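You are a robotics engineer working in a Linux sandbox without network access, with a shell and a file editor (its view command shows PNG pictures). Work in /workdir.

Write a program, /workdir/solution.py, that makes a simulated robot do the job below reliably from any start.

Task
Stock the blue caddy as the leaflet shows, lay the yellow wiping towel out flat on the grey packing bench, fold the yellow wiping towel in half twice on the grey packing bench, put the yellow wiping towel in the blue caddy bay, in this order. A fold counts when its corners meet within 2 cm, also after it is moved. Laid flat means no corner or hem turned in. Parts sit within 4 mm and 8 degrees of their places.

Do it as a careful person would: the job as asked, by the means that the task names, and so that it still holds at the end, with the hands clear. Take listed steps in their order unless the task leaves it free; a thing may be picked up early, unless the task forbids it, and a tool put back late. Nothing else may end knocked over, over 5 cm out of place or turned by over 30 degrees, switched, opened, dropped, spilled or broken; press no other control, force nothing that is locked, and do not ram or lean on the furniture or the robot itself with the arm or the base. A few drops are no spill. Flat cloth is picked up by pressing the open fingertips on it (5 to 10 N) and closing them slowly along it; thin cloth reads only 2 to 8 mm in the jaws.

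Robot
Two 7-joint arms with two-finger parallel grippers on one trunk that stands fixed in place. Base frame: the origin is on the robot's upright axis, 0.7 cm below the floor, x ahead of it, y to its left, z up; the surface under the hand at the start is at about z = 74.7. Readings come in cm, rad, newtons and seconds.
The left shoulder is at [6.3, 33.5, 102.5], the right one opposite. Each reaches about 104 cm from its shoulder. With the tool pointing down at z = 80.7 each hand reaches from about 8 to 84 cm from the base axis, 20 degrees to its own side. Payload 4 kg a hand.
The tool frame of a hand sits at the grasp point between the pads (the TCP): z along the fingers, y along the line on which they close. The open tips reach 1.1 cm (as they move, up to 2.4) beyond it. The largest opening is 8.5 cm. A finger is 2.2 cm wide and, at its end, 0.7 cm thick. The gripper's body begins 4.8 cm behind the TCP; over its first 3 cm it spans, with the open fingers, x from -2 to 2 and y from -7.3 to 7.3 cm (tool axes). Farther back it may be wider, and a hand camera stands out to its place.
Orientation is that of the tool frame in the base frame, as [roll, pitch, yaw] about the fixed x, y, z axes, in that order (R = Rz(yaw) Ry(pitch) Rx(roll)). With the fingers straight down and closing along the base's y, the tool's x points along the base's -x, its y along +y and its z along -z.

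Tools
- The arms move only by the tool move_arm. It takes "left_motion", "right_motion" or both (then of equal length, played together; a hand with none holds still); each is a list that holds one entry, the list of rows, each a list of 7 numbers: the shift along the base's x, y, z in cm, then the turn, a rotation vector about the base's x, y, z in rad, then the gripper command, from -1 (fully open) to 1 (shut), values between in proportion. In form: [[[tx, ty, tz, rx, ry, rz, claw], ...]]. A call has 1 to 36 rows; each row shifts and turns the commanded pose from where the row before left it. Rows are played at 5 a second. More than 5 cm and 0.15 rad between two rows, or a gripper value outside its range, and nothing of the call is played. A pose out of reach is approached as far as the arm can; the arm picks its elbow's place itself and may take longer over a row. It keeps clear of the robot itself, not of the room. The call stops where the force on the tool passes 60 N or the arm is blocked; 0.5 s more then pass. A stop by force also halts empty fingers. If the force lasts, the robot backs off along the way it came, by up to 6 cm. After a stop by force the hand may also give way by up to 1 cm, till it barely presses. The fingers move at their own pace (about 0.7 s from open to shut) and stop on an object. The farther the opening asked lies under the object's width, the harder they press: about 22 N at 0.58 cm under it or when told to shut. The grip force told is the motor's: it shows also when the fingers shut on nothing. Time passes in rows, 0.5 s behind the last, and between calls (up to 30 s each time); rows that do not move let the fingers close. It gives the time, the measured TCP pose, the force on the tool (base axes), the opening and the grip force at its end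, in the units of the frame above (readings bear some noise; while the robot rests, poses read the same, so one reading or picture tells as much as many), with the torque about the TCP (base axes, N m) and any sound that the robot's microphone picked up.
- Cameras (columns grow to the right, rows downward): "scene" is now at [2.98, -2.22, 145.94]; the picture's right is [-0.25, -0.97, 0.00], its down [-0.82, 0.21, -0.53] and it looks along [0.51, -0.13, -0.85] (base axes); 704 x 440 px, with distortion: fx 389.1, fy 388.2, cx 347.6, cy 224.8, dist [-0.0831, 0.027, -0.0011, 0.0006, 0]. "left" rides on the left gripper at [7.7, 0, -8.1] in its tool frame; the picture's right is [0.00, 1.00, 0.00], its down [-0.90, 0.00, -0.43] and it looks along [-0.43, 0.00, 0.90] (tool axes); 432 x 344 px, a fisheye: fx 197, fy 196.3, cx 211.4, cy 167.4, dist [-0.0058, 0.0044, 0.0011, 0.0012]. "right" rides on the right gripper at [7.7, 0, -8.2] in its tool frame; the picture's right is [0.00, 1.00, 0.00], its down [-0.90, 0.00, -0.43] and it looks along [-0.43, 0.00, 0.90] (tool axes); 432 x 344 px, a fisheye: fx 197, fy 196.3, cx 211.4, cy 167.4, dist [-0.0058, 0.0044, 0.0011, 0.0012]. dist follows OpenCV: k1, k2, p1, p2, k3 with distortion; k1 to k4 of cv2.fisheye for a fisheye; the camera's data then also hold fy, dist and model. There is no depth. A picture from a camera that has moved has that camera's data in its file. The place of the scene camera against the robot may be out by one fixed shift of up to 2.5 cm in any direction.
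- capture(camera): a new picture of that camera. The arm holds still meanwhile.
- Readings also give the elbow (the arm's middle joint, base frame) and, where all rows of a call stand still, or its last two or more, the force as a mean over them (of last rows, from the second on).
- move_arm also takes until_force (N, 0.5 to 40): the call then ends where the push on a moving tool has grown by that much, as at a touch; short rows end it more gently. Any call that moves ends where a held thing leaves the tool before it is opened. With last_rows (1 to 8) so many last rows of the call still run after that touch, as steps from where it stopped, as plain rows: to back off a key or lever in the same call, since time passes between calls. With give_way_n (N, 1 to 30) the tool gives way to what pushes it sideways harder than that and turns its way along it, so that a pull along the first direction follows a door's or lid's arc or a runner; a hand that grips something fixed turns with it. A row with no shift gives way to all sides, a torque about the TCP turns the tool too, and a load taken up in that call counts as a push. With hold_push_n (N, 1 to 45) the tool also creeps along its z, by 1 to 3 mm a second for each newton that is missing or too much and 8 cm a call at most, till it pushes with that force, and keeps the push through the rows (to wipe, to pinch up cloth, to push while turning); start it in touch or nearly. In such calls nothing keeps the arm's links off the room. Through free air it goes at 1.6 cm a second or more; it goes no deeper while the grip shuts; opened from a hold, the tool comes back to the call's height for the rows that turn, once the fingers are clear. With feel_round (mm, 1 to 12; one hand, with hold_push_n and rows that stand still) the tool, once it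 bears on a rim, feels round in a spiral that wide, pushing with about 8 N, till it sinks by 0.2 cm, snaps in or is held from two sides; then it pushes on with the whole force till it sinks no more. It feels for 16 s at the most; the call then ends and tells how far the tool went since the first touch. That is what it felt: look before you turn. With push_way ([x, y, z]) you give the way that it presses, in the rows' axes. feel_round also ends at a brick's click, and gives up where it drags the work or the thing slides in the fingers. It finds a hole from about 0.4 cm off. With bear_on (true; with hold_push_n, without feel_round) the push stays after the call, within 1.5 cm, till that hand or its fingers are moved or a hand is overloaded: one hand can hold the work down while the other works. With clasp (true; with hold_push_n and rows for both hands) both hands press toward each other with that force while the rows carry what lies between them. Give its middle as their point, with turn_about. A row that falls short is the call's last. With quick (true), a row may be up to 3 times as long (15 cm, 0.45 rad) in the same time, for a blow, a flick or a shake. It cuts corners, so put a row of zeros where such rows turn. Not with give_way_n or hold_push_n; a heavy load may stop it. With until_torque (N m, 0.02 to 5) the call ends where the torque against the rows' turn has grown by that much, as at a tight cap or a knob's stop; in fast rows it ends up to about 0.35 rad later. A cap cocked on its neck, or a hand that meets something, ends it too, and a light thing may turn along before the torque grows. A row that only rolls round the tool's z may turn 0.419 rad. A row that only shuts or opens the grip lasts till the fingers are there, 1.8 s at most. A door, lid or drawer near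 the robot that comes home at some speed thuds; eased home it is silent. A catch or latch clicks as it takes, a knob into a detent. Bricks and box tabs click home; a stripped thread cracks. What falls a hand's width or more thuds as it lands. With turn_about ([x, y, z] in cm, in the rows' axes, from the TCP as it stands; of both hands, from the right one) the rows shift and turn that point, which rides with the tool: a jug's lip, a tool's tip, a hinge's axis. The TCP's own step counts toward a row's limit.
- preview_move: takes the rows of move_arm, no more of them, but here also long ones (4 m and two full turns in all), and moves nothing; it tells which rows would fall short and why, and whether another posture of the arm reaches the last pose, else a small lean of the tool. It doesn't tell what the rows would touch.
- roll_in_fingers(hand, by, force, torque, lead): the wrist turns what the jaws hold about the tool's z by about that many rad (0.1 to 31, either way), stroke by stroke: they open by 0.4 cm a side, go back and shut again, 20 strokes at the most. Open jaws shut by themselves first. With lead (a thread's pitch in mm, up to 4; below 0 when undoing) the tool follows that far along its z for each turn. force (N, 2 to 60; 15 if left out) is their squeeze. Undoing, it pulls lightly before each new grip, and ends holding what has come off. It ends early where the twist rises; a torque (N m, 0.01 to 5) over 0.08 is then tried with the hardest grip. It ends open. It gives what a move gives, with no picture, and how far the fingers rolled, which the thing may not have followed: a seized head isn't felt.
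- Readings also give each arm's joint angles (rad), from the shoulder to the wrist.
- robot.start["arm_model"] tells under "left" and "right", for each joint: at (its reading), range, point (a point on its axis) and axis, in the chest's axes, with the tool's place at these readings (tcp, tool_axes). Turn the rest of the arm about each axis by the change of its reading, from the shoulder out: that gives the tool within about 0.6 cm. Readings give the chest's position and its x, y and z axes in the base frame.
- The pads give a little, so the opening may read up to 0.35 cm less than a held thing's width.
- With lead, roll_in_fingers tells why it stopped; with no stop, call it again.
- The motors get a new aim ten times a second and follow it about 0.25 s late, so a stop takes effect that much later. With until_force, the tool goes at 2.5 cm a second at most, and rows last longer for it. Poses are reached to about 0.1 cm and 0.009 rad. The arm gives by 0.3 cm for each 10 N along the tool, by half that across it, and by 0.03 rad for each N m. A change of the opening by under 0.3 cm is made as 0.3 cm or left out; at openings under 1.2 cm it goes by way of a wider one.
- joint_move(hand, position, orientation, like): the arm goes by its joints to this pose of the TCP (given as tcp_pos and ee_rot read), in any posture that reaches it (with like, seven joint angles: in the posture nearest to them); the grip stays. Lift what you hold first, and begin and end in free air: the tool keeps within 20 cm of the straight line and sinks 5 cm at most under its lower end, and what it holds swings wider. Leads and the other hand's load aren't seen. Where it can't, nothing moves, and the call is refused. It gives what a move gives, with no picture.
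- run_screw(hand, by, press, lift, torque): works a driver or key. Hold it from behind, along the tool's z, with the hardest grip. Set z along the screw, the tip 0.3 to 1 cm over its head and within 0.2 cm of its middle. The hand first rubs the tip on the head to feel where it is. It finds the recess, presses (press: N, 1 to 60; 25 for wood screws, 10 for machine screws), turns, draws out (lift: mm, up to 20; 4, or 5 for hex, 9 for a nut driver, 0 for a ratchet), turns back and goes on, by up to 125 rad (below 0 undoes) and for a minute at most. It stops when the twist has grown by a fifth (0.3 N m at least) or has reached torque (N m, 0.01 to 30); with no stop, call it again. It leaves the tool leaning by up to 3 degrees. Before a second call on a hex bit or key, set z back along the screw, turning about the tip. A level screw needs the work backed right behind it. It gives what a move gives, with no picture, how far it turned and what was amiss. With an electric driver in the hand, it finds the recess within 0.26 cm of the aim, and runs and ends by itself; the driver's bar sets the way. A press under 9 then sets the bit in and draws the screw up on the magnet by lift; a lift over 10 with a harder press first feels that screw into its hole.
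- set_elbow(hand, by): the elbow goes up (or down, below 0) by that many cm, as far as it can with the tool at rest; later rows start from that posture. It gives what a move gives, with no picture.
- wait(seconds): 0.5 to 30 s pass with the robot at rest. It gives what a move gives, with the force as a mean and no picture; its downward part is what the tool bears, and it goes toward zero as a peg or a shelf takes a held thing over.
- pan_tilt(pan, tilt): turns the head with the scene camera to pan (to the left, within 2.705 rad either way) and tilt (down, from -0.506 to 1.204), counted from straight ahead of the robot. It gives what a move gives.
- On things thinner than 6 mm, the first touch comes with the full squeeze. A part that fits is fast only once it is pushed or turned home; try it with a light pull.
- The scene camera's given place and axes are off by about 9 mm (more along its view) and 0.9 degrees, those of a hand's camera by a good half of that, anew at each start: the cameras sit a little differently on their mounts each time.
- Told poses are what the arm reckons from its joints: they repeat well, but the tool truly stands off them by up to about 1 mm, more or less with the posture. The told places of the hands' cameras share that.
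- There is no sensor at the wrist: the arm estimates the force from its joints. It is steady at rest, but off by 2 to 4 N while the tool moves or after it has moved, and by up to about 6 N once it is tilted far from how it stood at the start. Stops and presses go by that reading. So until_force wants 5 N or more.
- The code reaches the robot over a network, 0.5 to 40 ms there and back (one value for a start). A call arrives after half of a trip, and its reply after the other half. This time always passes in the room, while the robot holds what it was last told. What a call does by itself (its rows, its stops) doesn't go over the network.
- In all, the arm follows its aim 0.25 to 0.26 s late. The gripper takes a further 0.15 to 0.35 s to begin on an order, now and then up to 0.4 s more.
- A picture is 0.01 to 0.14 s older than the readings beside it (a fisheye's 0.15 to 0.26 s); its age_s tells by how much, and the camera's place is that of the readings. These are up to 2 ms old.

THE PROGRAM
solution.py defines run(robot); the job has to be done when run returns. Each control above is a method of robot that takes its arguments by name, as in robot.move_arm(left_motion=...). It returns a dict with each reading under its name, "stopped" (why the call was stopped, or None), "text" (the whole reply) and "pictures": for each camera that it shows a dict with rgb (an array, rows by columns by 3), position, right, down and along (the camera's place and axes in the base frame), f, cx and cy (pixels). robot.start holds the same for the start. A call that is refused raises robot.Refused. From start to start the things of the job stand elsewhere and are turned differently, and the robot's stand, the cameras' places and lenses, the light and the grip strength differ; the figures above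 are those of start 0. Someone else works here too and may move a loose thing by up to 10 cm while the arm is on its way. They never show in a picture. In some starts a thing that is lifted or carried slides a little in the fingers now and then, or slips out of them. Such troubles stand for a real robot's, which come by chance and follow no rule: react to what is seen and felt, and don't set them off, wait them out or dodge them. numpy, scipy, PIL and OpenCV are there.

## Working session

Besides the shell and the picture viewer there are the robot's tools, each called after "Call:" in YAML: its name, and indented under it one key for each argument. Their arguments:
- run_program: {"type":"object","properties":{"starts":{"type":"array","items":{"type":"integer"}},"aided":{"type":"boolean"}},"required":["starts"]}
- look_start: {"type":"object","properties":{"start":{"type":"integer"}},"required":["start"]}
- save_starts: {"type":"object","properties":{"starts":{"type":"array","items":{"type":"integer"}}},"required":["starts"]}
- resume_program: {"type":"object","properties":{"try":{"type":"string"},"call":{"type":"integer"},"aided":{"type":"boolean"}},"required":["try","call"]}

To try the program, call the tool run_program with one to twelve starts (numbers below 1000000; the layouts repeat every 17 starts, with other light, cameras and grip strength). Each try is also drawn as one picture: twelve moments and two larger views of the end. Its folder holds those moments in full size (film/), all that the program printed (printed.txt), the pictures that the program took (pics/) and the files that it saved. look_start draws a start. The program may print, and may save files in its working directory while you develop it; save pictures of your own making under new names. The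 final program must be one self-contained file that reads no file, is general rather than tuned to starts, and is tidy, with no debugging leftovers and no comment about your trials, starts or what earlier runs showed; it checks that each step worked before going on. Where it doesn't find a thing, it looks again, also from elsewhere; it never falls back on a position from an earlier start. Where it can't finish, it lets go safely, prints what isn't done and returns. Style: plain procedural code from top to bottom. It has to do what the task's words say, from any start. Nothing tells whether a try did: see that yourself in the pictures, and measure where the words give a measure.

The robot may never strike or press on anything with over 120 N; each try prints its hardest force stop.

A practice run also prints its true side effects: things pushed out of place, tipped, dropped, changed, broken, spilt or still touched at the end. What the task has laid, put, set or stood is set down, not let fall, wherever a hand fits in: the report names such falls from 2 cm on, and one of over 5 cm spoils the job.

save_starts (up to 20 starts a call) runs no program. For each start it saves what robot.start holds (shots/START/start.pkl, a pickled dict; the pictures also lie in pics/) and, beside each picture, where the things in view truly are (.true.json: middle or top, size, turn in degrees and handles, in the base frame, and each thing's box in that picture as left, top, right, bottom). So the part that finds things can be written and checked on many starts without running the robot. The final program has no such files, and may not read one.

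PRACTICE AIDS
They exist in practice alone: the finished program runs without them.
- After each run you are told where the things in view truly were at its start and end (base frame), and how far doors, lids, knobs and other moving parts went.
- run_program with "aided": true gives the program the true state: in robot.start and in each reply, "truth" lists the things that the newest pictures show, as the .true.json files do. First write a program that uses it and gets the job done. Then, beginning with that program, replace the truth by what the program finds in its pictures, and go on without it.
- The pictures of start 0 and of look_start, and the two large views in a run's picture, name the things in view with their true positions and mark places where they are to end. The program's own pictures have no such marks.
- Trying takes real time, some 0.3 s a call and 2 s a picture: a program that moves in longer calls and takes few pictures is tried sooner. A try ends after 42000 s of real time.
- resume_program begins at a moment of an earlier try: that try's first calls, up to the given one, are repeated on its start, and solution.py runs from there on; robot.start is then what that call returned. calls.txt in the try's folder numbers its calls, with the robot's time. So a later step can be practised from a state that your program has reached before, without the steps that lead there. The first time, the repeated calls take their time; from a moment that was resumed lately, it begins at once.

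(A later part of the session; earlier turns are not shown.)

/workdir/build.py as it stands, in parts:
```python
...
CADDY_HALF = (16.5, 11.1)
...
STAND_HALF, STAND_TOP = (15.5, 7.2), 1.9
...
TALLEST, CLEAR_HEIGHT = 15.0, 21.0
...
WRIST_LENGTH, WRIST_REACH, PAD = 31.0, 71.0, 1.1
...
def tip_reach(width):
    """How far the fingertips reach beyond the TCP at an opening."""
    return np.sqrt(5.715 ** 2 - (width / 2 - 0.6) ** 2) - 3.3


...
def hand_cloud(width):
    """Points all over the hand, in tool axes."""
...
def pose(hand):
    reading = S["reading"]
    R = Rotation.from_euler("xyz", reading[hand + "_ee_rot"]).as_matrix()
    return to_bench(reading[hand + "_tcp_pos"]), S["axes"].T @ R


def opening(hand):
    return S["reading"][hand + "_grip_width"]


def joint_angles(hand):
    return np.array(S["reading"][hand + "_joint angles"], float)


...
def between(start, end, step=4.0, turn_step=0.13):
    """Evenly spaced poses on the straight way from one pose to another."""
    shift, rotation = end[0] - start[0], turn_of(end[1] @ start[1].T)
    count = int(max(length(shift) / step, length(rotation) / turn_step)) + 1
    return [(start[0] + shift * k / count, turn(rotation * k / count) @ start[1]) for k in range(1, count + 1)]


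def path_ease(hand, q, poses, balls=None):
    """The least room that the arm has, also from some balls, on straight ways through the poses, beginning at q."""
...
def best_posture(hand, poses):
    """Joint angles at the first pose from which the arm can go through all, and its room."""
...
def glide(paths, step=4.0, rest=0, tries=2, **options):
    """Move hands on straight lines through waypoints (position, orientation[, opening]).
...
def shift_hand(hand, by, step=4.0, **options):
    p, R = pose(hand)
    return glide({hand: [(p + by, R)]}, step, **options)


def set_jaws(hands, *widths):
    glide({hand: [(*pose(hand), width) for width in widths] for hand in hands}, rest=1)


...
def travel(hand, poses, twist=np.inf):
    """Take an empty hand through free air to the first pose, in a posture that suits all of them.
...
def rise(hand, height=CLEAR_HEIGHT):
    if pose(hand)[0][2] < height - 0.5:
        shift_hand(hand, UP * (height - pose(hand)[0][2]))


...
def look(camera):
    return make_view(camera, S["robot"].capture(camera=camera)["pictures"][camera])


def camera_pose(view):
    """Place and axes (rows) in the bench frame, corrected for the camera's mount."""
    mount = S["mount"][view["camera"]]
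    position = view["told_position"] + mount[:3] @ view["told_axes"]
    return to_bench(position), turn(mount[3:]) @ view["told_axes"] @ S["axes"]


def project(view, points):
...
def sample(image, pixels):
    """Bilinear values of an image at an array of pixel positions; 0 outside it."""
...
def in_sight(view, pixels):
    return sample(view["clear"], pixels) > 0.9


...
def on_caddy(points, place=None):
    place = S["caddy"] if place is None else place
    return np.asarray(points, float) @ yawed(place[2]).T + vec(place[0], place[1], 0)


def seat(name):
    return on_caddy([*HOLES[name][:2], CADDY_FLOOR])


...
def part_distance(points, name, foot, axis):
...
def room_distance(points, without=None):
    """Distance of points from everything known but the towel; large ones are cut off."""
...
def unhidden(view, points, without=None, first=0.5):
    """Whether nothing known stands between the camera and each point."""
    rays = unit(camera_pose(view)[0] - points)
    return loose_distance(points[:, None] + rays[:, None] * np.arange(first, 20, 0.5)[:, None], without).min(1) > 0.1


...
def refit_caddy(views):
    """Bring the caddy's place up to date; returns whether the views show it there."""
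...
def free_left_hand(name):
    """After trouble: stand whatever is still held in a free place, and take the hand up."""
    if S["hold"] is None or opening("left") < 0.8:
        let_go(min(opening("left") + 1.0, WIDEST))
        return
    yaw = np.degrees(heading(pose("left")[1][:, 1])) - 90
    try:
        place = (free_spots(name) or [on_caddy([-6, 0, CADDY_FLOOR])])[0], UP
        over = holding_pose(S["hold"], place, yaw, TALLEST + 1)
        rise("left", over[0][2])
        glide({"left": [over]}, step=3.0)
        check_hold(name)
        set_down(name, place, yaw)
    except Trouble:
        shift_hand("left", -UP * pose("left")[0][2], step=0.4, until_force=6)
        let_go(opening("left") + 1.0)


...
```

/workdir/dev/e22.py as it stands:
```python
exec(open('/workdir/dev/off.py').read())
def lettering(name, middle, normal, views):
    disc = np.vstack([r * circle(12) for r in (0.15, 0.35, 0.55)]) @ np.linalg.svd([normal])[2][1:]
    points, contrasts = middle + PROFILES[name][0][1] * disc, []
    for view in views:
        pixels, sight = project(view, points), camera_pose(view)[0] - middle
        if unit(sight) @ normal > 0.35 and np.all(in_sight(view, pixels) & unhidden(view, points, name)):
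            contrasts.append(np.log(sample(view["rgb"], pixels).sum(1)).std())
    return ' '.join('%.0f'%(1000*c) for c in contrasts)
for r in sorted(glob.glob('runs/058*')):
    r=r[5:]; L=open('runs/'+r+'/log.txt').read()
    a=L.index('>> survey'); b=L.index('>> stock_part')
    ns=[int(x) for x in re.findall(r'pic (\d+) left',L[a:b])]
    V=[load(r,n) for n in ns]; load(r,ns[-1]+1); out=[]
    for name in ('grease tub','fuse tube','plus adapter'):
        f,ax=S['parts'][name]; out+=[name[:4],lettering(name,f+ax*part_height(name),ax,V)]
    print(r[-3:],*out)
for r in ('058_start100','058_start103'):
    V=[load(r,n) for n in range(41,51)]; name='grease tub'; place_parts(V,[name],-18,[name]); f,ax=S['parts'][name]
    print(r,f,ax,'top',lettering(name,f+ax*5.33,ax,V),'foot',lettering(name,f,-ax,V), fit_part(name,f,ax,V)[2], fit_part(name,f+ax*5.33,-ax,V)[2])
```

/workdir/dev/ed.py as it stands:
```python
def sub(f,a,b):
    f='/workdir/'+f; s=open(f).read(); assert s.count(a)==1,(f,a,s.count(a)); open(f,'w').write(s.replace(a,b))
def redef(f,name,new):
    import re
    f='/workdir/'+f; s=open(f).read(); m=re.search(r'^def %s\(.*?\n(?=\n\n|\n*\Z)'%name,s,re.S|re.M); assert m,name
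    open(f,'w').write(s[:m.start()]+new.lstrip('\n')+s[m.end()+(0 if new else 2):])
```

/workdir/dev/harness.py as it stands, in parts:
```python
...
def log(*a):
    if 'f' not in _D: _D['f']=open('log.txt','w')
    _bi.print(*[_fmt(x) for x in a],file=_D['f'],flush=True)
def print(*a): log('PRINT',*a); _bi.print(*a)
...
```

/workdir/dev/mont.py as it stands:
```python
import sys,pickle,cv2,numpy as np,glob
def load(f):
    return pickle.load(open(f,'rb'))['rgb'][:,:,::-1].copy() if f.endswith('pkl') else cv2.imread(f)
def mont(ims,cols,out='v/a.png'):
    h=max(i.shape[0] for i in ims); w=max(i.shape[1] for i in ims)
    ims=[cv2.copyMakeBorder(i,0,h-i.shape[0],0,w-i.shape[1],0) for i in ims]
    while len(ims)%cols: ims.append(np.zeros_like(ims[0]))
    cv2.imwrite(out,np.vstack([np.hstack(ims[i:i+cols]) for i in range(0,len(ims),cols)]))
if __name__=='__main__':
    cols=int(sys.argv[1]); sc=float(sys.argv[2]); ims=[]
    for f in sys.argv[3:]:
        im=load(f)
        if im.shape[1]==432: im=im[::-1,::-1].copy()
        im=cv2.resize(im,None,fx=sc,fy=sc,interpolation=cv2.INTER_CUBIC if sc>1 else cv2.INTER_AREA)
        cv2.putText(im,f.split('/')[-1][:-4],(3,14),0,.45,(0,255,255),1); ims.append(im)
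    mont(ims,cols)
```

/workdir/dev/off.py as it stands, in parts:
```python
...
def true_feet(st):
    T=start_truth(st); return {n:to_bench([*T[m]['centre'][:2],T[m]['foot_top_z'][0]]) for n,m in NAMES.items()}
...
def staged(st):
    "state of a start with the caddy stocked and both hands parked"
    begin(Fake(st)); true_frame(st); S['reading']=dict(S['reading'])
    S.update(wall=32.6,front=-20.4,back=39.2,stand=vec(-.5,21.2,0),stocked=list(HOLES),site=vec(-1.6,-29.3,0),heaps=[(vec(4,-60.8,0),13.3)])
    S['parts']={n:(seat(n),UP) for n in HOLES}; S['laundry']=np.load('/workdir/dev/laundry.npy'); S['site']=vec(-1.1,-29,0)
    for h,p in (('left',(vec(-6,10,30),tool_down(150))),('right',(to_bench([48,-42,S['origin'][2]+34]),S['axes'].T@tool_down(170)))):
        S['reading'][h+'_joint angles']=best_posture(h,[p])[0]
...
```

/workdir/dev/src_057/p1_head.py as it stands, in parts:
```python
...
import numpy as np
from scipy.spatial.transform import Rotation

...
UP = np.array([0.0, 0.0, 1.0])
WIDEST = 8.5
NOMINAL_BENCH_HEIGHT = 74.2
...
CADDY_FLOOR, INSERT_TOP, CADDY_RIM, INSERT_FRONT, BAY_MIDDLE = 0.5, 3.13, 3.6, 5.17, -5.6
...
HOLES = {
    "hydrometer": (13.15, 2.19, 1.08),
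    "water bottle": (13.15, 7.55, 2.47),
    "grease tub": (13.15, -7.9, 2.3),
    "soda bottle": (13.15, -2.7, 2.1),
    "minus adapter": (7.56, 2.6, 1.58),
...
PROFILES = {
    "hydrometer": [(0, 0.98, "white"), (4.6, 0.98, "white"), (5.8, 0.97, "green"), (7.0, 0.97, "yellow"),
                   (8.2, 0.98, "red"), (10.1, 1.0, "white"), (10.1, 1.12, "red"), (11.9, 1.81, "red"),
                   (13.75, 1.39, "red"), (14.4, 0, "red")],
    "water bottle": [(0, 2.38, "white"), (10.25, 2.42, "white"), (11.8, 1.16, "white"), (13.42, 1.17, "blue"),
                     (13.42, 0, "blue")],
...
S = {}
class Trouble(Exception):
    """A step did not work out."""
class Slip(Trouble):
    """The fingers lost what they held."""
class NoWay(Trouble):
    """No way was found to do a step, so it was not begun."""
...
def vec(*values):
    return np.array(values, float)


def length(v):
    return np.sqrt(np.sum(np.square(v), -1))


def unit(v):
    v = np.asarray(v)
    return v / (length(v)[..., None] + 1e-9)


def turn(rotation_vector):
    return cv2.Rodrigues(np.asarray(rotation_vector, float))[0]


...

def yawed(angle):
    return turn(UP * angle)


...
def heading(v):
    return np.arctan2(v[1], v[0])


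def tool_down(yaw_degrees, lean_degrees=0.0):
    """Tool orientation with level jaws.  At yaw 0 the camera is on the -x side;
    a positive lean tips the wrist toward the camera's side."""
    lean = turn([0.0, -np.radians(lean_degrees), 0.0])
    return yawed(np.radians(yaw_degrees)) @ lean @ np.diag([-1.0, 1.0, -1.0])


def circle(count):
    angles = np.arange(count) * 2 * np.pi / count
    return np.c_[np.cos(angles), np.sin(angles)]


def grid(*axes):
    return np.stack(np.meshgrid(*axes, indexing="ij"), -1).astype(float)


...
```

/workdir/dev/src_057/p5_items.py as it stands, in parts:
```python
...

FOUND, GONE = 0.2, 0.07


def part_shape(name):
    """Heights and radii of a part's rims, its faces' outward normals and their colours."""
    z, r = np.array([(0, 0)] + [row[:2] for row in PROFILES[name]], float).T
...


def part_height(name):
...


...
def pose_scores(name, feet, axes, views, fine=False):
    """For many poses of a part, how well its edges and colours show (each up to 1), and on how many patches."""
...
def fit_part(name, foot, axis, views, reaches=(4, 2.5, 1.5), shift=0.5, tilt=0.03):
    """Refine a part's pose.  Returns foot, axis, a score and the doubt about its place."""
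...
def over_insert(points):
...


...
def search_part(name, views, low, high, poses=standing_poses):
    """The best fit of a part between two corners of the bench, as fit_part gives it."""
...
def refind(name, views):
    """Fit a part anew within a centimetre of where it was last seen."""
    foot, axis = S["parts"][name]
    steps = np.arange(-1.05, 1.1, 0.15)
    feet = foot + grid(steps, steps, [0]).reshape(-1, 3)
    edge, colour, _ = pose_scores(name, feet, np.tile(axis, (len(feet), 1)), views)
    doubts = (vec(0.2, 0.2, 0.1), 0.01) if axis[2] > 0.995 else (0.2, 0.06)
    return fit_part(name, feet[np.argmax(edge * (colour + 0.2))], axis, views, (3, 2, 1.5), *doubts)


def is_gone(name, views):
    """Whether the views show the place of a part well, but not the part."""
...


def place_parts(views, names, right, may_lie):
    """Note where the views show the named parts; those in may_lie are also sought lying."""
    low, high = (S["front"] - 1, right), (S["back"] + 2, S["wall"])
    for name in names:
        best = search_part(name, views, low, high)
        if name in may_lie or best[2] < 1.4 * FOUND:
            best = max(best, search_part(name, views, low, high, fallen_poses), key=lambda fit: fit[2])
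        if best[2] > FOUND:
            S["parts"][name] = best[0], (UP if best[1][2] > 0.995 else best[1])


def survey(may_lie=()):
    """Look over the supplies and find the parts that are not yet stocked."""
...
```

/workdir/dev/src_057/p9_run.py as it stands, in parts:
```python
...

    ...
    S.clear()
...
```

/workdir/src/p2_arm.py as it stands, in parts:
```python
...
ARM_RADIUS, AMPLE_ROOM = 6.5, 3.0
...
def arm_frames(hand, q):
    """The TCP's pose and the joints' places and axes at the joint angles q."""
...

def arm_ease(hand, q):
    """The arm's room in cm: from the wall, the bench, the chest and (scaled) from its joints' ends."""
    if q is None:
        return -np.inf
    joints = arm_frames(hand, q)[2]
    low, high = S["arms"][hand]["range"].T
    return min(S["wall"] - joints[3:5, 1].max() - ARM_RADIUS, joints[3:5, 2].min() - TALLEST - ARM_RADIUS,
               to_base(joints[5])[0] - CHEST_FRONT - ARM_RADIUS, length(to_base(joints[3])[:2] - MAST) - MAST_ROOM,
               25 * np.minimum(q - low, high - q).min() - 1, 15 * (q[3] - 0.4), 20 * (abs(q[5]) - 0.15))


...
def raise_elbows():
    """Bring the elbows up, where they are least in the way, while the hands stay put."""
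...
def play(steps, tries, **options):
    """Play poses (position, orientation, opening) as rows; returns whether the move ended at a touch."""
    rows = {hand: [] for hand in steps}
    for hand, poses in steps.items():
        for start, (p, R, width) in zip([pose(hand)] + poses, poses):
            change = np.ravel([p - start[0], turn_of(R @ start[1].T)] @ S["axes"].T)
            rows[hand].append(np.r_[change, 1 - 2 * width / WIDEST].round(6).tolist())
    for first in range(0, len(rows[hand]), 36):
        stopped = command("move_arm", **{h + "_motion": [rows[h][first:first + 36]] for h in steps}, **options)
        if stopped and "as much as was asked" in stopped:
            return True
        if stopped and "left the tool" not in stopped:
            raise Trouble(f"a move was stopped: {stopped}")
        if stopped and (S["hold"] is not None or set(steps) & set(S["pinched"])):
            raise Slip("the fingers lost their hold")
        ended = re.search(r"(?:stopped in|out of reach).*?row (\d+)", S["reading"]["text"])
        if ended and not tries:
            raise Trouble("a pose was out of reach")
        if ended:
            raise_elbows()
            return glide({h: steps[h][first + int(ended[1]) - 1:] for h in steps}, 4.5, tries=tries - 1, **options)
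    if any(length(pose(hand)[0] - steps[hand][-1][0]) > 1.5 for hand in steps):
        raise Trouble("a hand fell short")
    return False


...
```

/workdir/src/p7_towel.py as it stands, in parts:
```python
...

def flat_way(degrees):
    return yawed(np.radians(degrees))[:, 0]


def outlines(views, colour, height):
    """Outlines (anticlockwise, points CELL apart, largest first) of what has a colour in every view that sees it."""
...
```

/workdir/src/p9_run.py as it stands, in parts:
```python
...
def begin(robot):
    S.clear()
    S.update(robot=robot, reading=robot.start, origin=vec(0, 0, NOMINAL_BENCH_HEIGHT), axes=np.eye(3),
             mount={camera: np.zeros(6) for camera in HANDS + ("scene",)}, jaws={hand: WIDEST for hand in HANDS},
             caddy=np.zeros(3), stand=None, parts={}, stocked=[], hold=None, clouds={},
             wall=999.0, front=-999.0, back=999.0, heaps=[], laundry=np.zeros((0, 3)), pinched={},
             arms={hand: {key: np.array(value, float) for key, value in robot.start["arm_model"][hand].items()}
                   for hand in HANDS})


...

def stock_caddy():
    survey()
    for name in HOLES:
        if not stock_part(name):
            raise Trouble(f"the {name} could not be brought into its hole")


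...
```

```bash
cd /workdir && cp -r src dev/src_058 && cat > src/p6_stock.py <<'E'
# -------------------------------------------------- planning a part's carry
# A place is a part's foot and axis.  A hold is the same in tool axes, and the
# part's width between the jaws.

# For each part: the height above its foot that the fingertips keep clear of, and its width above that.
GRIPS = {
    "hydrometer": (10.6, 3.6), "water bottle": (8.0, 4.8), "grease tub": (3.6, 4.4), "soda bottle": (6.0, 3.9),
    "minus adapter": (3.2, 1.7), "plus adapter": (3.2, 1.7), "fuse tube": (4.2, 2.6), "brush": (5.6, 2.7),
}
GRIP_GAP, RELEASE_GAP, ARRIVAL = 1.6, 1.0, 5.0
MAP_CORNER, MAP_CELL = np.array([-28.0, -22.0, 0.0]), 0.5


def stands(place):
    return place[1][2] > 0.95


def side_hold(name, lean, aside=0.0, height=None):
    """A hold by the sides, at a height or else near the top."""
    (lowest, width), (z, r, _, _), R = GRIPS[name], part_shape(name), tool_down(0, lean)
    if height is None:
        height = lowest + PAD * (abs(R[0, 2]) + abs(R[2, 2]))
    else:
        width = 2 * np.interp(height + vec(-1.5, 0, 1.5), z[1:-1], r[1:-1]).max()
    return vec(0, 0, tip_reach(width) - PAD) - vec(aside, 0, height) @ R, UP @ R, width


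def possible_holds(name):
    """Holds on a part, each with a small penalty.  One that has fallen over may be taken anywhere, also by its ends."""
    height = part_height(name)
    if stands(S["parts"][name]):
        holds = [(0.004 * abs(lean - 8), side_hold(name, lean)) for lean in range(-48, 73, 8)]
    else:
        holds = [(0.4 * abs(aside) + 0.1 * (at == PAD), side_hold(name, lean, aside, at)) for lean, aside, at in
                 itertools.product(range(-180, 180, 10), (0.0, 0.4, -0.4, 0.8, -0.8), (None, height / 2, PAD))]
        holds += [(0.3 - 0.2 * depth, (vec(0, -sign * height / 2, tip_reach(height) - depth), vec(0, sign, 0), height))
                  for sign, depth in itertools.product((1, -1), (0.2, 0.6, 1.1)) if height + GRIP_GAP < WIDEST]
    return [(penalty, hold) for penalty, hold in holds
            if part_distance(hand_cloud(hold[2] + GRIP_GAP), name, *hold[:2]).min() > 0.3]


def holding_pose(hold, place, like, lift=0.0):
    """The tool pose, turned much like an orientation, at which a held part is at or above a place."""
    R = shortest_turn(like @ hold[1], place[1]) @ like
    return place[0] - R @ hold[0] + lift * UP, R


def roomy_poses(name, hold, place, gap):
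    """Poses from above in which the hand, opened by gap, has room round a part, each with a merit up to 1."""
    outer, inner = shortest_turn(UP, place[1]), shortest_turn(hold[1], UP)
    ways = [outer @ yawed(heading(place[1]) + spin) @ inner for spin in np.arange(24) * np.pi / 12]
    poses = [holding_pose(hold, place, R) for R in ways if R[2, 2] < -0.25 and abs(R[2, 1]) < 0.4]
    cloud = hand_cloud(hold[2] + gap)
    room = room_distance(np.reshape([p + cloud @ R.T for p, R in poses], (-1, len(cloud), 3)), name)
    merits = np.min(room / np.clip(1.0 - 0.15 * cloud[:, 2], 0.7, 2.0), 1)
    return [(min(merit, 1.0) - 0.5 * abs(R[2, 1]), (p, R)) for merit, (p, R) in zip(merits, poses) if merit > 0.3]


def skylines(name):
    """Two maps of the bench: the heights that clear everything but a part narrowly, and well."""
    space = MAP_CORNER + grid(*[np.arange(0, size, MAP_CELL) for size in (74, 58, CLEAR_HEIGHT)])
    near = room_distance(space, name) < vec(0.6, 1.3)[:, None, None, None]
    return np.max(space[..., 2] * near, -1) + MAP_CELL / 2 + 99 * near[..., -1]


def carry_path(name, hold, grip, release, maps):
    """Tool poses from above the grip to above the release, on a low way round what stands between; or None."""
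    z, r = part_shape(name)[:2]
    skin = np.vstack([np.c_[np.interp(h, z[1:-1], r[1:-1]) * circle(8), [h] * 8] for h in np.linspace(-0.7, z[-1], 7)])
    cloud = np.vstack([hold[0] + skin @ shortest_turn(UP, hold[1]).T, hand_cloud(hold[2])])
    first, last = [(p * [1, 1, 0], R) for p, R in (grip, release)]
    best = np.inf, None
    for out, back in itertools.product([0 * UP] + [9 * flat_way(degrees) for degrees in range(0, 360, 45)], repeat=2):
        corners = first, (first[0] + out, first[1]), (last[0] + back, last[1]), last
        way = [first] + [step for a, b in zip(corners, corners[1:]) if a[1] is not b[1] or length(a[0] - b[0]) > 0
                         for step in between(a, b, 1.8)]
        points, inner = np.array([p + cloud @ R.T for p, R in way]), np.zeros((len(way), 1), int)
        inner[2:-2] = 1
        cells = np.clip(np.rint((points - MAP_CORNER)[..., :2] / MAP_CELL).astype(int), 0, np.add(maps.shape[1:], -1))
        needed = np.max(maps[inner, cells[..., 0], cells[..., 1]] - points[..., 2], 1)
        heights = maximum_filter1d(np.r_[grip[0][2] + 2, needed[1:-1], release[0][2] + ARRIVAL], 3)
        part = points[:, :len(skin)]
        by_edge = (part[..., 0].min(1) < S["front"] + 3) | (part[..., 1].max(1) > S["wall"] - 5)
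        risk = np.sum((heights + part[..., 2].min(1)) ** 2 + 15 + 150 * by_edge)
        if risk < best[0] and heights.max() < 40:
            best = risk, [(p + height * UP, R) for (p, R), height in zip(way, heights)]
    return best[1]


def above(p, R):
    return vec(p[0], p[1], CLEAR_HEIGHT), R


def plan_transfer(name, ends):
    """How to take a part, which may be held already, to the first of some places that will do.

    Returns the hold, that place, and the tool poses from above the grip to above the release.
    """
    held, maps = S["hold"] is not None, skylines(name)
    starts = [(0.0, S["hold"], [(1.0, pose("left"))])] if held else [
        (penalty, hold, roomy_poses(name, hold, S["parts"][name], GRIP_GAP)) for penalty, hold in possible_holds(name)]
    for end in ends:
        choices, chances = [], {}
        for penalty, hold, grips in starts:
            for (a, grip), (b, release) in itertools.product(grips, grips and roomy_poses(name, hold, end, RELEASE_GAP)):
                turning = 0.06 * angle_between(grip[1], release[1]) + 0.03 * angle_between(grip[1], tool_down(150))
                choices.append((penalty + turning - min(a, b) - 0.4 * (a + b), hold, grip, release))
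        for _, hold, grip, release in sorted(choices, key=lambda choice: choice[0]):
            keys = [(k, *R.round(2).flat) for k, (_, R) in enumerate((grip, release))]
            for key, stop in zip(keys, (grip, release)):
                if key not in chances and chances.get(keys[0], 1) > 0:
                    chances[key] = 30 if held and stop is grip else 3 * (best_posture("left", [above(*stop), stop])[1] > 1)
            if all(chances.get(key, 0) > 0 for key in keys):
                carry = carry_path(name, hold, grip, release, maps) or []
                poses = [above(*grip), grip] + carry + [release, above(*release)]
                if carry and (path_ease("left", joint_angles("left"), poses[2:]) > 0 if held
                              else best_posture("left", poses)[1] > 0.5):
                    return hold, end, poses
                chances.update({key: chances[key] - 1 for key in keys})
    raise NoWay(f"the {name} cannot be reached or has no room round it")


def free_places(name):
    """Places with room for a part, in the caddy's bay and on the bench behind it: first standing, then lying."""
    spots = on_caddy([(-4, -2, CADDY_FLOOR), (-8, -2, CADDY_FLOOR), (-4, 3, CADDY_FLOOR), (26, -6, 0)])
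    spots = spots[room_distance(spots + 7 * UP, name) > 6]
    axis, radius = yawed(S["caddy"][2]) @ vec(0, -1, 0), part_shape(name)[1].max()
    return ([(spot, UP) for spot in spots]
            + [(spot + radius * UP - (part_height(name) / 2 + 3) * axis, axis) for spot in spots[:2]])


# ------------------------------------------------------- stocking the caddy

def settle(p, R):
    """Go to a pose that is near, exactly."""
    for _ in range(3):
        glide({"left": [(p, R)]}, step=1.5, rest=1)
        if length(pose("left")[0] - p) < 0.06:
            break


def slid_pose(name, views, tilts):
    """The foot and axis with which the held part matches the views best, if it slid along the pads."""
    (p, R), (foot, axis, _) = pose("left"), S["hold"]
    foot, axis, grip_height = p + R @ foot, R @ axis, (PAD * UP - foot) @ axis
    slides = grid(np.arange(-0.8, 0.85, 0.1), np.arange(-2.0, 1.05, 0.1), tilts).reshape(-1, 3)
    across = np.cross(R[:, 1], axis)
    axes = np.cos(slides[:, 2:]) * axis + np.sin(slides[:, 2:]) * across
    feet = foot + slides[:, :1] * across + (slides[:, 1:2] + grip_height) * axis - grip_height * axes
    edge, colour, _ = pose_scores(name, feet, axes, views)
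    best = np.argmax(edge * (colour + 1) / (1 + 0.15 * length(slides * [4, 1, 8])))
    return feet[best], axes[best]


def check_hold(name, tilts=(0.0,)):
    """Look whether the held part has slid in the fingers and the caddy has moved; returns whether either has.

    Tilts can only be told against a plain ground, as the rim of a hole looks like a part's foot.
    """
    views, caddy_was, (p, R) = [look("left"), look("scene")], S["caddy"], pose("left")
    S["parts"][name] = foot, axis = slid_pose(name, views, tilts)
    slid = length((foot - p - R @ S["hold"][0]) * [1, 1, 0.5]) > 0.25
    if slid:
        S["hold"] = (foot - p) @ R, axis @ R, S["hold"][2]
    refit_caddy(views[:1]) or refit_caddy(views)
    del S["parts"][name]
    return slid or length(S["caddy"] - caddy_was) > 0.5


def check_neighbours(name, views):
    """Make sure that a part and the loose ones round it have not been moved; each of those is doubted only once."""
    for other, (foot, _) in S["parts"].items():
        if other == name or other not in S["stocked"] + S["doubted"] and length(foot - S["parts"][name][0]) < 16:
            if is_gone(other, views):
                S["doubted"].append(other)
                raise Trouble(f"the {other} is not where it was")


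def pick_up(name, hold, poses):
    """Grip a part after two fresh looks at it, and note how it lies in the fingers."""
    width, R = hold[2], poses[1][1]
    travel("left", poses)
    views = [look("left")]
    check_neighbours(name, views)
    clear = part_height(name) - GRIPS[name][0] + 1.0 if stands(S["parts"][name]) else 5.0
    hover = holding_pose(hold, S["parts"][name], R, clear)
    if room_distance(hover[0] + hand_cloud(WIDEST) @ R.T, name).min() < 0.8:
        set_jaws(["left"], width + GRIP_GAP)
    glide({"left": [hover]}, step=3.0, rest=1)
    views.append(look("left"))
    foot, axis, score, _ = refind(name, views)
    if score < FOUND / 2 or is_gone(name, views[1:]) or length(foot - S["parts"][name][0]) > 1.0:
        raise Trouble(f"the {name} is not where it was")
    S["parts"][name] = place = foot, (UP if axis[2] > 0.999 else axis)
    glide({"left": [(*holding_pose(hold, place, R, clear), width + GRIP_GAP)]}, rest=2)
    if glide({"left": [holding_pose(hold, place, R)]}, step=0.5, until_force=9):
        raise Trouble(f"the fingers met something on their way round the {name}")
    settle(*holding_pose(hold, place, R))
    set_jaws(["left"], width + 0.5, 0.0)
    if abs(opening("left") - width) > 0.6:
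        raise Trouble(f"the fingers did not get the {name}")
    (p, R), along_jaws = pose("left"), [False, True, False]
    S["hold"] = (np.where(along_jaws, hold[0], (place[0] - p) @ R), unit(np.where(along_jaws, hold[1], place[1] @ R)),
                 width)
    del S["parts"][name]
    shift_hand("left", 2 * UP, step=0.7)


def insert(name, R):
    """Lower the held part into its hole, feeling for the hole if the part lands on its rim."""
    hover, tries = INSERT_TOP - CADDY_FLOOR + 0.7, 0
    offsets = [radius * yawed(heading(R[:, 1]) + np.pi / 2 + 2 * np.pi * k / count)[:, 0]
               for radius, count in ((0.0, 1), (0.18, 6), (0.36, 8)) for k in range(count)]
    for count in range(len(offsets)):
        place = seat(name) + offsets[tries], UP
        settle(*holding_pose(S["hold"], place, R, hover))
        p, R = holding_pose(S["hold"], place, R)
        glide({"left": [(p - 0.8 * UP, R)]}, step=0.25, until_force=6)
        if pose("left")[0][2] < p[2] + 0.9:
            return
        shift_hand("left", UP * max(p[2] + hover - pose("left")[0][2], 0.7))
        tries = 0 if count % 3 == 0 and check_hold(name) else tries + 1
    raise Trouble(f"the {name} does not go into its hole")


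def let_go():
    """Open the left hand just enough, take it up and open it fully."""
    S["hold"] = None
    set_jaws(["left"], min(opening("left") + RELEASE_GAP, WIDEST))
    shift_hand("left", 3 * UP, step=1.0)
    rise("left")
    set_jaws(["left"], WIDEST)


def transfer(name, ends):
    """Take a part to the first of some places that the hand can bring it to."""
    hold, end, poses = plan_transfer(name, ends)
    (p, R), into_hole = poses[-2], over_insert(end[0])
    if S["hold"] is None:
        pick_up(name, hold, poses)
    glide({"left": poses[2:-2]}, step=2.0, rest=1)
    lift = pose("left")[0][2] - p[2]
    if into_hole and lift > ARRIVAL + 1:
        check_hold(name)
        end = seat(name), UP
    if lift > ARRIVAL + 1:
        glide({"left": [holding_pose(S["hold"], end, R, height) for height in (lift, ARRIVAL)]}, step=2.0, rest=1)
    if into_hole:
        check_hold(name)
        insert(name, R)
        end = seat(name), UP
    else:
        if stands(end):
            check_hold(name, np.arange(-0.36, 0.37, 0.04))
        glide({"left": [holding_pose(S["hold"], end, R, height) for height in (ARRIVAL, 2.0)]}, step=2.0)
        glide({"left": [holding_pose(S["hold"], end, R, -1.0)]}, step=0.25, until_force=6)
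    S["parts"][name] = end
    let_go()


def is_seated(name):
    """Whether a fresh look shows a part at the bottom of its hole."""
    if length(S["parts"][name][0] - seat(name)) > 1.0:
        return False
    views = [look("left"), look("scene")]
    refit_caddy(views)
    foot, axis, score, _ = fit_part(name, seat(name), UP, views, shift=vec(0.1, 0.1, 0.5), tilt=0.02)
    return score > GONE and abs(foot[2] - CADDY_FLOOR) < 0.6 and axis[2] > 0.99


def free_left_hand(name):
    """After trouble: set whatever is still held down in a free place, or else where it is, and take the hand up."""
    with contextlib.suppress(Trouble):
        if S["hold"] is not None:
            transfer(name, free_places(name))
    with contextlib.suppress(Trouble):
        if S["hold"] is not None:
            shift_hand("left", -UP * pose("left")[0][2], step=0.4, until_force=6)
    let_go()


def stock_part(name):
    """Bring a part into its hole.  One that lies, or cannot be gripped as needed, is first stood in a free place."""
    dead_ends = 0
    for _ in range(10):
        try:
            if name not in S["parts"]:
                raise NoWay(f"the {name} is not to be seen")
            if not is_seated(name):
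                transfer(name, [(seat(name), UP)] * int(stands(S["parts"][name])) + free_places(name))
                if not is_seated(name):
                    if name in S["fallen"]:
                        survey()
                    continue
            S["stocked"].append(name)
            return
        except Trouble as trouble:
            print(f"{name}: {trouble}; looking again")
            if isinstance(trouble, Slip):
                S["fallen"].add(name)
            free_left_hand(name)
            dead_ends += isinstance(trouble, NoWay)
            if dead_ends == 3:
                raise
            survey([name])
    raise Trouble(f"the {name} could not be brought into its hole")


E
python3 - <<'E'
exec(open('/workdir/dev/ed.py').read())
sub('src/p1_head.py','from scipy.spatial','from scipy.ndimage import maximum_filter1d\nfrom scipy.spatial')
sub('src/p1_head.py','''def yawed(angle):
    return turn(UP * angle)
''','''def shortest_turn(start, end):
    """The turn that takes one unit vector to another."""
    return turn(unit(np.cross(start, end) + [0, 1e-5, 0]) * np.arccos(np.clip(start @ end, -1, 1)))


def angle_between(first, second):
    """The angle of the turn from one orientation to another."""
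    return np.arccos(np.clip((np.sum(first * second) - 1) / 2, -1, 1))


def yawed(angle):
    return turn(UP * angle)


def flat_way(degrees):
    return yawed(np.radians(degrees))[:, 0]
''')
sub('src/p7_towel.py','''def flat_way(degrees):
    return yawed(np.radians(degrees))[:, 0]


''','')
sub('src/p9_run.py','stocked=[], hold=None,','stocked=[], doubted=[], fallen=set(), hold=None,')
sub('src/p5_items.py','FOUND, GONE = 0.2, 0.07\n','''FOUND, GONE = 0.2, 0.07

# These look alike from both ends, but for lettering on the top; with the least contrast that it has.
LETTERED = {"grease tub": 0.11, "fuse tube": 0.04}
''')
redef('src/p5_items.py','place_parts','''def lettering(name, middle, normal, views):
    """Whether an end of a part shows lettering (above 0) or is plain (below 0); 0 if it is not to be seen."""
    disc = np.vstack([share * circle(12) for share in (0.15, 0.35, 0.55)]) @ np.linalg.svd([normal])[2][1:]
    points, contrasts = middle + PROFILES[name][0][1] * disc, []
    for view in views:
        pixels, sight = project(view, points), unit(camera_pose(view)[0] - middle)
        if sight @ normal > 0.35 and np.all(in_sight(view, pixels) & unhidden(view, points, name)):
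            contrasts.append(np.log(sample(view["rgb"], pixels).sum(1)).std())
    return np.log(np.median(contrasts) / LETTERED[name]) if contrasts else 0.0


def place_parts(views, names, right, may_lie):
    """Note where the views show the named parts; those in may_lie are also sought lying."""
    low, high = (S["front"] - 1, right), (S["back"] + 2, S["wall"])
    for name in names:
        best = search_part(name, views, low, high)
        if name in may_lie or name in S["fallen"] or best[2] < 1.4 * FOUND:
            best = max(best, search_part(name, views, low, high, fallen_poses), key=lambda fit: fit[2])
        if best[2] > FOUND:
            foot, axis = best[0], (UP if best[1][2] > 0.995 else best[1])
            top = foot + part_height(name) * axis
            if axis[2] < 0.9:
                S["fallen"].add(name)
            reversed_ = (name in LETTERED and name in S["fallen"]
                         and lettering(name, foot, -axis, views) > lettering(name, top, axis, views))
            S["parts"][name] = (top, -axis) if reversed_ else (foot, axis)
''')
sub('src/p5_items.py','if axis[2] > 0.995 else (0.2, 0.06)','if abs(axis[2]) > 0.995 else (0.2, 0.06)')
E
cat dev/ed.py; cat dev/e9.py | head -30
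```

```text
def sub(f,a,b):
    f='/workdir/'+f; s=open(f).read(); assert s.count(a)==1,(f,a,s.count(a)); open(f,'w').write(s.replace(a,b))
def redef(f,name,new):
    import re
    f='/workdir/'+f; s=open(f).read(); m=re.search(r'^def %s\(.*?\n(?=\n\n|\n*\Z)'%name,s,re.S|re.M); assert m,name
    open(f,'w').write(s[:m.start()]+new.lstrip('\n')+s[m.end()+(0 if new else 2):])
exec(open('dev/e13.py').read().split('for a in')[0])
def poly(c):
    p=np.c_[np.array(c+c[:1],float),np.zeros(len(c)+1)]; al=np.r_[0,np.cumsum(length(np.diff(p,axis=0)))]
    return np.transpose([np.interp(np.arange(0,al[-1],CELL),al,k) for k in p.T])
def rect(a,b,c,d): return poly([(a,c),(b,c),(b,d),(a,d)])
for st in map(int,sys.argv[1:]):
    staged(st); S.update(tip=.6,b1=.2,skew=10,f=6,over=.9,side=.3,wz=2.5,pat=5,deep=3.4,stip=1)
    r=[attempt_(fold_first,rect(-17.5,16,-45.8,-12.3)),attempt_(fold_second,rect(-17.7,15.9,-38,-21.5)),attempt_(stow,rect(0,16.5,-38,-21.5)),attempt_(unfold,rect(0,16.5,-38,-21.5),0),attempt_(unfold,rect(-14,2.5,-8.5,8),-90)]
    print(st,*[x.split()[2].split('/')[0] if 'opt' in x else 'NONE' for x in r],end='; ',flush=True)
```

```bash
cd /workdir && python3 - <<'E'
exec(open('/workdir/dev/ed.py').read())
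f='src/p2_arm.py'
sub(f,'''def arm_ease(hand, q):''','''def wall_room(q, joints):
    """The room of elbow and forearm by the wall; an elbow that is swung toward it tends to go on that way."""
    return S["wall"] - ARM_RADIUS - max(joints[4, 1], joints[3, 1] + 15 * max(-q[2] - 0.2, 0))


def arm_ease(hand, q):''')
sub(f,'''min(S["wall"] - joints[3:5, 1].max() - ARM_RADIUS, joints''','''min(wall_room(q, joints), joints''')
sub(f,'''    if any(length(pose(hand)[0] - steps[hand][-1][0]) > 1.5 for hand in steps):
        raise Trouble("a hand fell short")
''','''    if S["hold"] is not None and opening("left") < 0.8:
        raise Slip("the fingers are empty")
    if any(length(pose(hand)[0] - steps[hand][-1][0]) > 1.5 for hand in steps):
        raise Trouble("a hand fell short")
    q = joint_angles("left")
    if q[2] < -0.5 and wall_room(q, arm_frames("left", q)[2]) < AMPLE_ROOM + 1:
        raise_elbows()
''')
redef('src/p9_run.py','stock_caddy','')
sub('src/p9_run.py','''        stock_caddy()
''','''        survey()
        for name in HOLES:
            stock_part(name)
''')
sub('src/p6_stock.py','''    with contextlib.suppress(Trouble):
        if S["hold"] is not None:
            transfer(name, free_places(name))
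    with contextlib.suppress(Trouble):
        if S["hold"] is not None:
''','''    with contextlib.suppress(Trouble):
        if S["hold"] is not None and opening("left") > EMPTY:
            transfer(name, free_places(name))
    with contextlib.suppress(Trouble):
        if S["hold"] is not None and opening("left") > EMPTY:
''')
sub(f,'opening("left") < 0.8:','opening("left") < EMPTY:')
sub('src/p1_head.py','WIDEST = 8.5','WIDEST, EMPTY = 8.5, 1.1')
E
cat > dev/e23.py <<'E'
# offline planning of the stocking on saved starts
exec(open('/workdir/dev/off.py').read())
ims=[]
for st in map(int,sys.argv[1:]):
    staged(st); S['stocked']=[]; S['heaps']=[]; S['parts']={n:(f,UP) for n,f in true_feet(st).items()}; out=[]; t=time.time()
    im=np.full((400,560,3),255,'u1'); k=8.5; P=lambda p:(int((p[0]+24)*k),int((34-p[1])*k))
    cv2.rectangle(im,P((-16,28.4)),P((15,14)),(100,150,200),1); cv2.rectangle(im,P((-16.5,11.1)),P((16.5,-11)),(200,0,0),1)
    cols=dict(zip(HOLES,[(0,0,255),(255,0,0),(0,160,0),(0,200,200),(0,0,0),(200,0,200),(0,128,255),(128,128,128)])); worst=9
    for n in HOLES:
        cv2.circle(im,P(S['parts'][n][0]),int(part_shape(n)[1].max()*k),cols[n],2); s=''
        for _ in range(3):
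            try: hold,end,poses=plan_transfer(n,[(seat(n),UP)]+free_places(n))
            except NoWay: s+='NONE'; break
            feet=np.array([p+R@hold[0] for p,R in poses[2:-2]]); s+='%.0f/%d'%(feet[:,2].max(),len(feet))
            for f in feet: cv2.circle(im,P(f),int(f[2]/2),cols[n],1)
            fine=[q for a,b in zip(poses[2:-3],poses[3:-2]) for q in between(a,b,.5)]; c=hand_cloud(hold[2])
            core=hold[0]+np.linspace(part_shape(n)[1][1],part_height(n)-2,8)[:,None]*hold[1]
            worst=min(worst,min(min(room_distance(p+c@R.T,n).min(),room_distance(p+core@R.T,n).min()-part_shape(n)[1][1]) for p,R in fine))
            S['parts'][n]=end
            if over_insert(end[0]): break
            s+='>'
        S['parts'][n]=seat(n),UP; out.append(s)
    print(st,*out,'room %.1f'%worst,'%.0fs'%(time.time()-t),flush=True); ims.append(im)
mont(ims[:6],3)
E
rm -f v/a.png; python3 dev/e23.py 0 1 2 3 4 5
```

```text
0 5/22 6/7 5/26 6/25 6/22 6/15 8/25 7/28 room 1.1 7s
1 5/12 6/7 6/24 6/20 6/17 6/10 6/24 6/19 room 1.1 8s
2 6/18 6/13 6/26 6/25 8/25 6/10 6/28 6/20 room 0.6 8s
3 6/14 6/7 6/26 6/24 6/20 6/20 6/23 6/20 room 0.9 10s
4 5/11 6/7 5/26 6/25 6/24 6/18 6/23 6/20 room 1.2 7s
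5 6/17 6/7 6/26 9/16 6/22 6/10 6/21 6/27 room 1.1 8s
```

View /workdir/v/a.png

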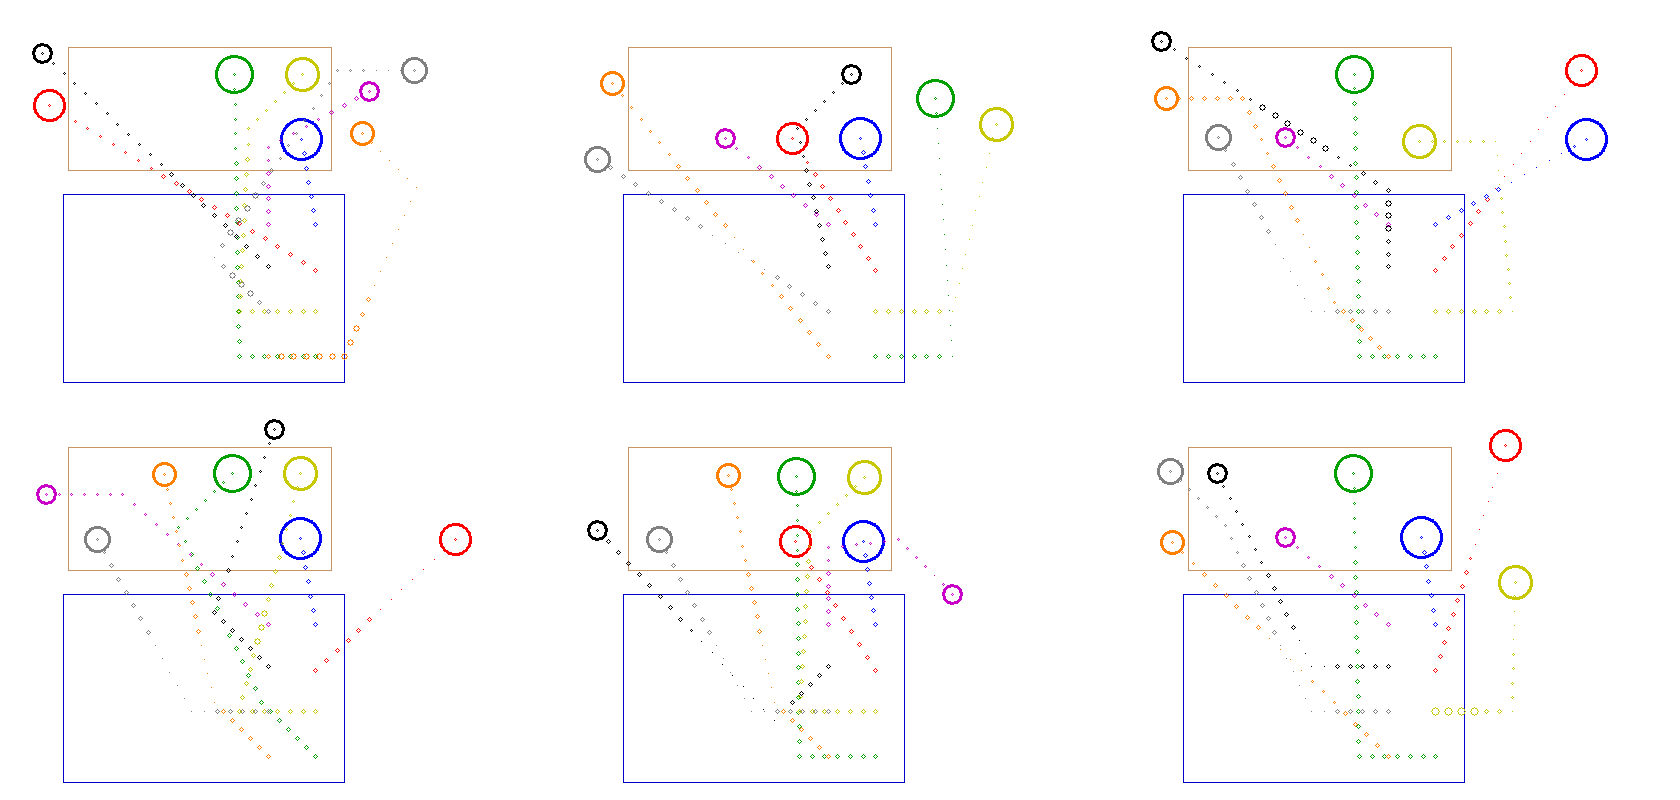

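```bash
cd /workdir && grep -h "PRINT" runs/*/log.txt | sed 's/[-0-9.]\+/N/g' | cut -c1-90 | sort | uniq -c | sort -rn | head -20; grep "PRINT.*not where it was\|PRINT.*no longer" runs/*/log.txt | cut -c6-110 | uniq -c; python3 - <<'E'
import glob,re,numpy as np
for f in sorted(glob.glob('/workdir/runs/*/log.txt')):
    c=[[float(x) for x in m.split()] for m in re.findall(r'= caddy True \[(.*?)\]',open(f).read())]
    if c and np.abs(c).max()>.6: print(f[14:28],np.abs(c).max(0))
E
```

```text
     41 PRINT towel: the towel cannot be reached there; looking again
     13 PRINT towel: the left hand pinched N cm of towel; looking again
     12 PRINT grease tub: there is no room to grip the grease tub; looking again
      7 PRINT water bottle: there is no room to grip the water bottle; looking again
      7 PRINT water bottle: the water bottle is not to be seen; looking again
      7 PRINT soda bottle: the soda bottle is not to be seen; looking again
      7 PRINT plus adapter: the plus adapter is not to be seen; looking again
      7 PRINT minus adapter: the minus adapter is not to be seen; looking again
      7 PRINT hydrometer: the hydrometer is not to be seen; looking again
      7 PRINT grease tub: the grease tub is not to be seen; looking again
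      7 PRINT fuse tube: the fuse tube is not to be seen; looking again
      7 PRINT brush: there is no room to grip the brush; looking again
      6 PRINT fuse tube: the minus adapter is not where it was; looking again
      5 PRINT towel: the towel is no longer where it was; looking again
      5 PRINT plus adapter: there is no room to grip the plus adapter; looking again
      3 PRINT towel: the right hand did not get the towel; looking again
      2 PRINT towel: the fingers lost their hold; looking again
      2 PRINT plus adapter: the plus adapter is not where it was; looking again
      2 PRINT grease tub: the fingers lost their hold; looking again
      2 PRINT The caddy is stocked, and the towel lies folded in its bayN
      1 011_start7/log.txt:PRINT plus adapter: the plus adapter is not where it was; looking again
      1 041_start10/log.txt:PRINT towel: the towel is no longer where it was; looking again
      1 054_start32/log.txt:PRINT towel: the towel is no longer where it was; looking again
      6 058_start101/log.txt:PRINT fuse tube: the minus adapter is not where it was; looking again
      1 058_start104/log.txt:PRINT towel: the towel is no longer where it was; looking again
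      1 058_start106/log.txt:PRINT towel: the towel is no longer where it was; looking again
      1 058_start111/log.txt:PRINT plus adapter: the plus adapter is not where it was; looking again
      1 058_start114/log.txt:PRINT towel: the towel is no longer where it was; looking again
```

```bash
cd /workdir && python3 - <<'E'
exec(open('/workdir/dev/ed.py').read())
sub('src/p6_stock.py','''    """Two maps of the bench: the heights that clear everything but a part narrowly, and well."""
    space = MAP_CORNER + grid(*[np.arange(0, size, MAP_CELL) for size in (74, 58, CLEAR_HEIGHT)])
    near = room_distance(space, name) < vec(0.6, 1.3)[:, None, None, None]
''','''    """Two maps of the bench: the heights that clear everything but a part narrowly, and well.

    The crumpled towel is taken to be anywhere on the caddy's right.
    """
    space = MAP_CORNER + grid(*[np.arange(0, size, MAP_CELL) for size in (74, 58, CLEAR_HEIGHT)])
    ground = np.where(space[..., 1] < S["caddy"][1] - CADDY_HALF[1] - 2, 7.0, CADDY_FLOOR)
    near = np.minimum(room_distance(space, name), space[..., 2] - ground) < vec(0.6, 1.3)[:, None, None, None]
''')
E
cat > dev/e24.py <<'E'
# offline planning for random fallen parts
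exec(open('/workdir/dev/off.py').read())
rng=np.random.default_rng(int(sys.argv[1])); N=list(HOLES); tally={}
for trial in range(int(sys.argv[2])):
    st=int(rng.integers(0,17)); staged(st); S['heaps']=[]; k=int(rng.integers(0,8)); n=N[k]; S['stocked']=N[:k]
    S['parts']={m:((seat(m) if m in N[:k] else f),UP) for m,f in true_feet(st).items()}
    h=part_height(n); r=part_shape(n)[1].max(); f0=S['parts'][n][0]
    while True:
        m=f0+rng.uniform(.15,.9)*(seat(n)-f0)+rng.normal(0,3.5,3); ax=flat_way(rng.uniform(0,360))
        if m[0]<-18 or m[1]>29.5: continue
        inb=abs(m[0])<16 and abs(m[1])<11
        m[2]=r+(STAND_TOP if abs(m[0]+.5)<15.5 and abs(m[1]-21.2)<7.2 else INSERT_TOP if over_insert(m) else .5*inb)
        if room_distance(m+np.linspace(-h/2+r*.7,h/2-r*.7,9)[:,None]*ax,n).min()>r-.03: break
    S['parts'][n]=m-h/2*ax,ax
    if n in LETTERED and trial%5==0: S['parts'][n]=vec(-4,-2,.5+h),-UP
    t=time.time(); s=''
    for _ in range(4):
        try: hold,end,poses=plan_transfer(n,[(seat(n),UP)]*int(stands(S['parts'][n]))+free_places(n))
        except NoWay: s+='NONE'; break
        s+=('E' if abs(hold[1][1])>.5 else '')+('seat' if over_insert(end[0]) else 'up ' if stands(end) else 'lie ')
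        S['parts'][n]=end
        if over_insert(end[0]): break
    tally[s]=tally.get(s,0)+1
    if not s.endswith('seat') or time.time()-t>40: print(st,n,m.round(0),ax.round(1),s,'%.0fs'%(time.time()-t),flush=True)
print(tally)
E
export OMP_NUM_THREADS=1 OPENBLAS_NUM_THREADS=1; (timeout 550 python3 dev/e24.py 1 30 > /tmp/o1 2>&1 & timeout 550 python3 dev/e24.py 2 30 > /tmp/o2 2>&1; wait); cat /tmp/o1 /tmp/o2
```

```text
{'Elie up seat': 5, 'lie up seat': 14, 'up seat': 11}
6 plus adapter [3. 6. 2.] [-0.4  0.9  0. ] NONE 1s
{'lie up seat': 8, 'up seat': 18, 'Elie up seat': 3, 'NONE': 1}
```

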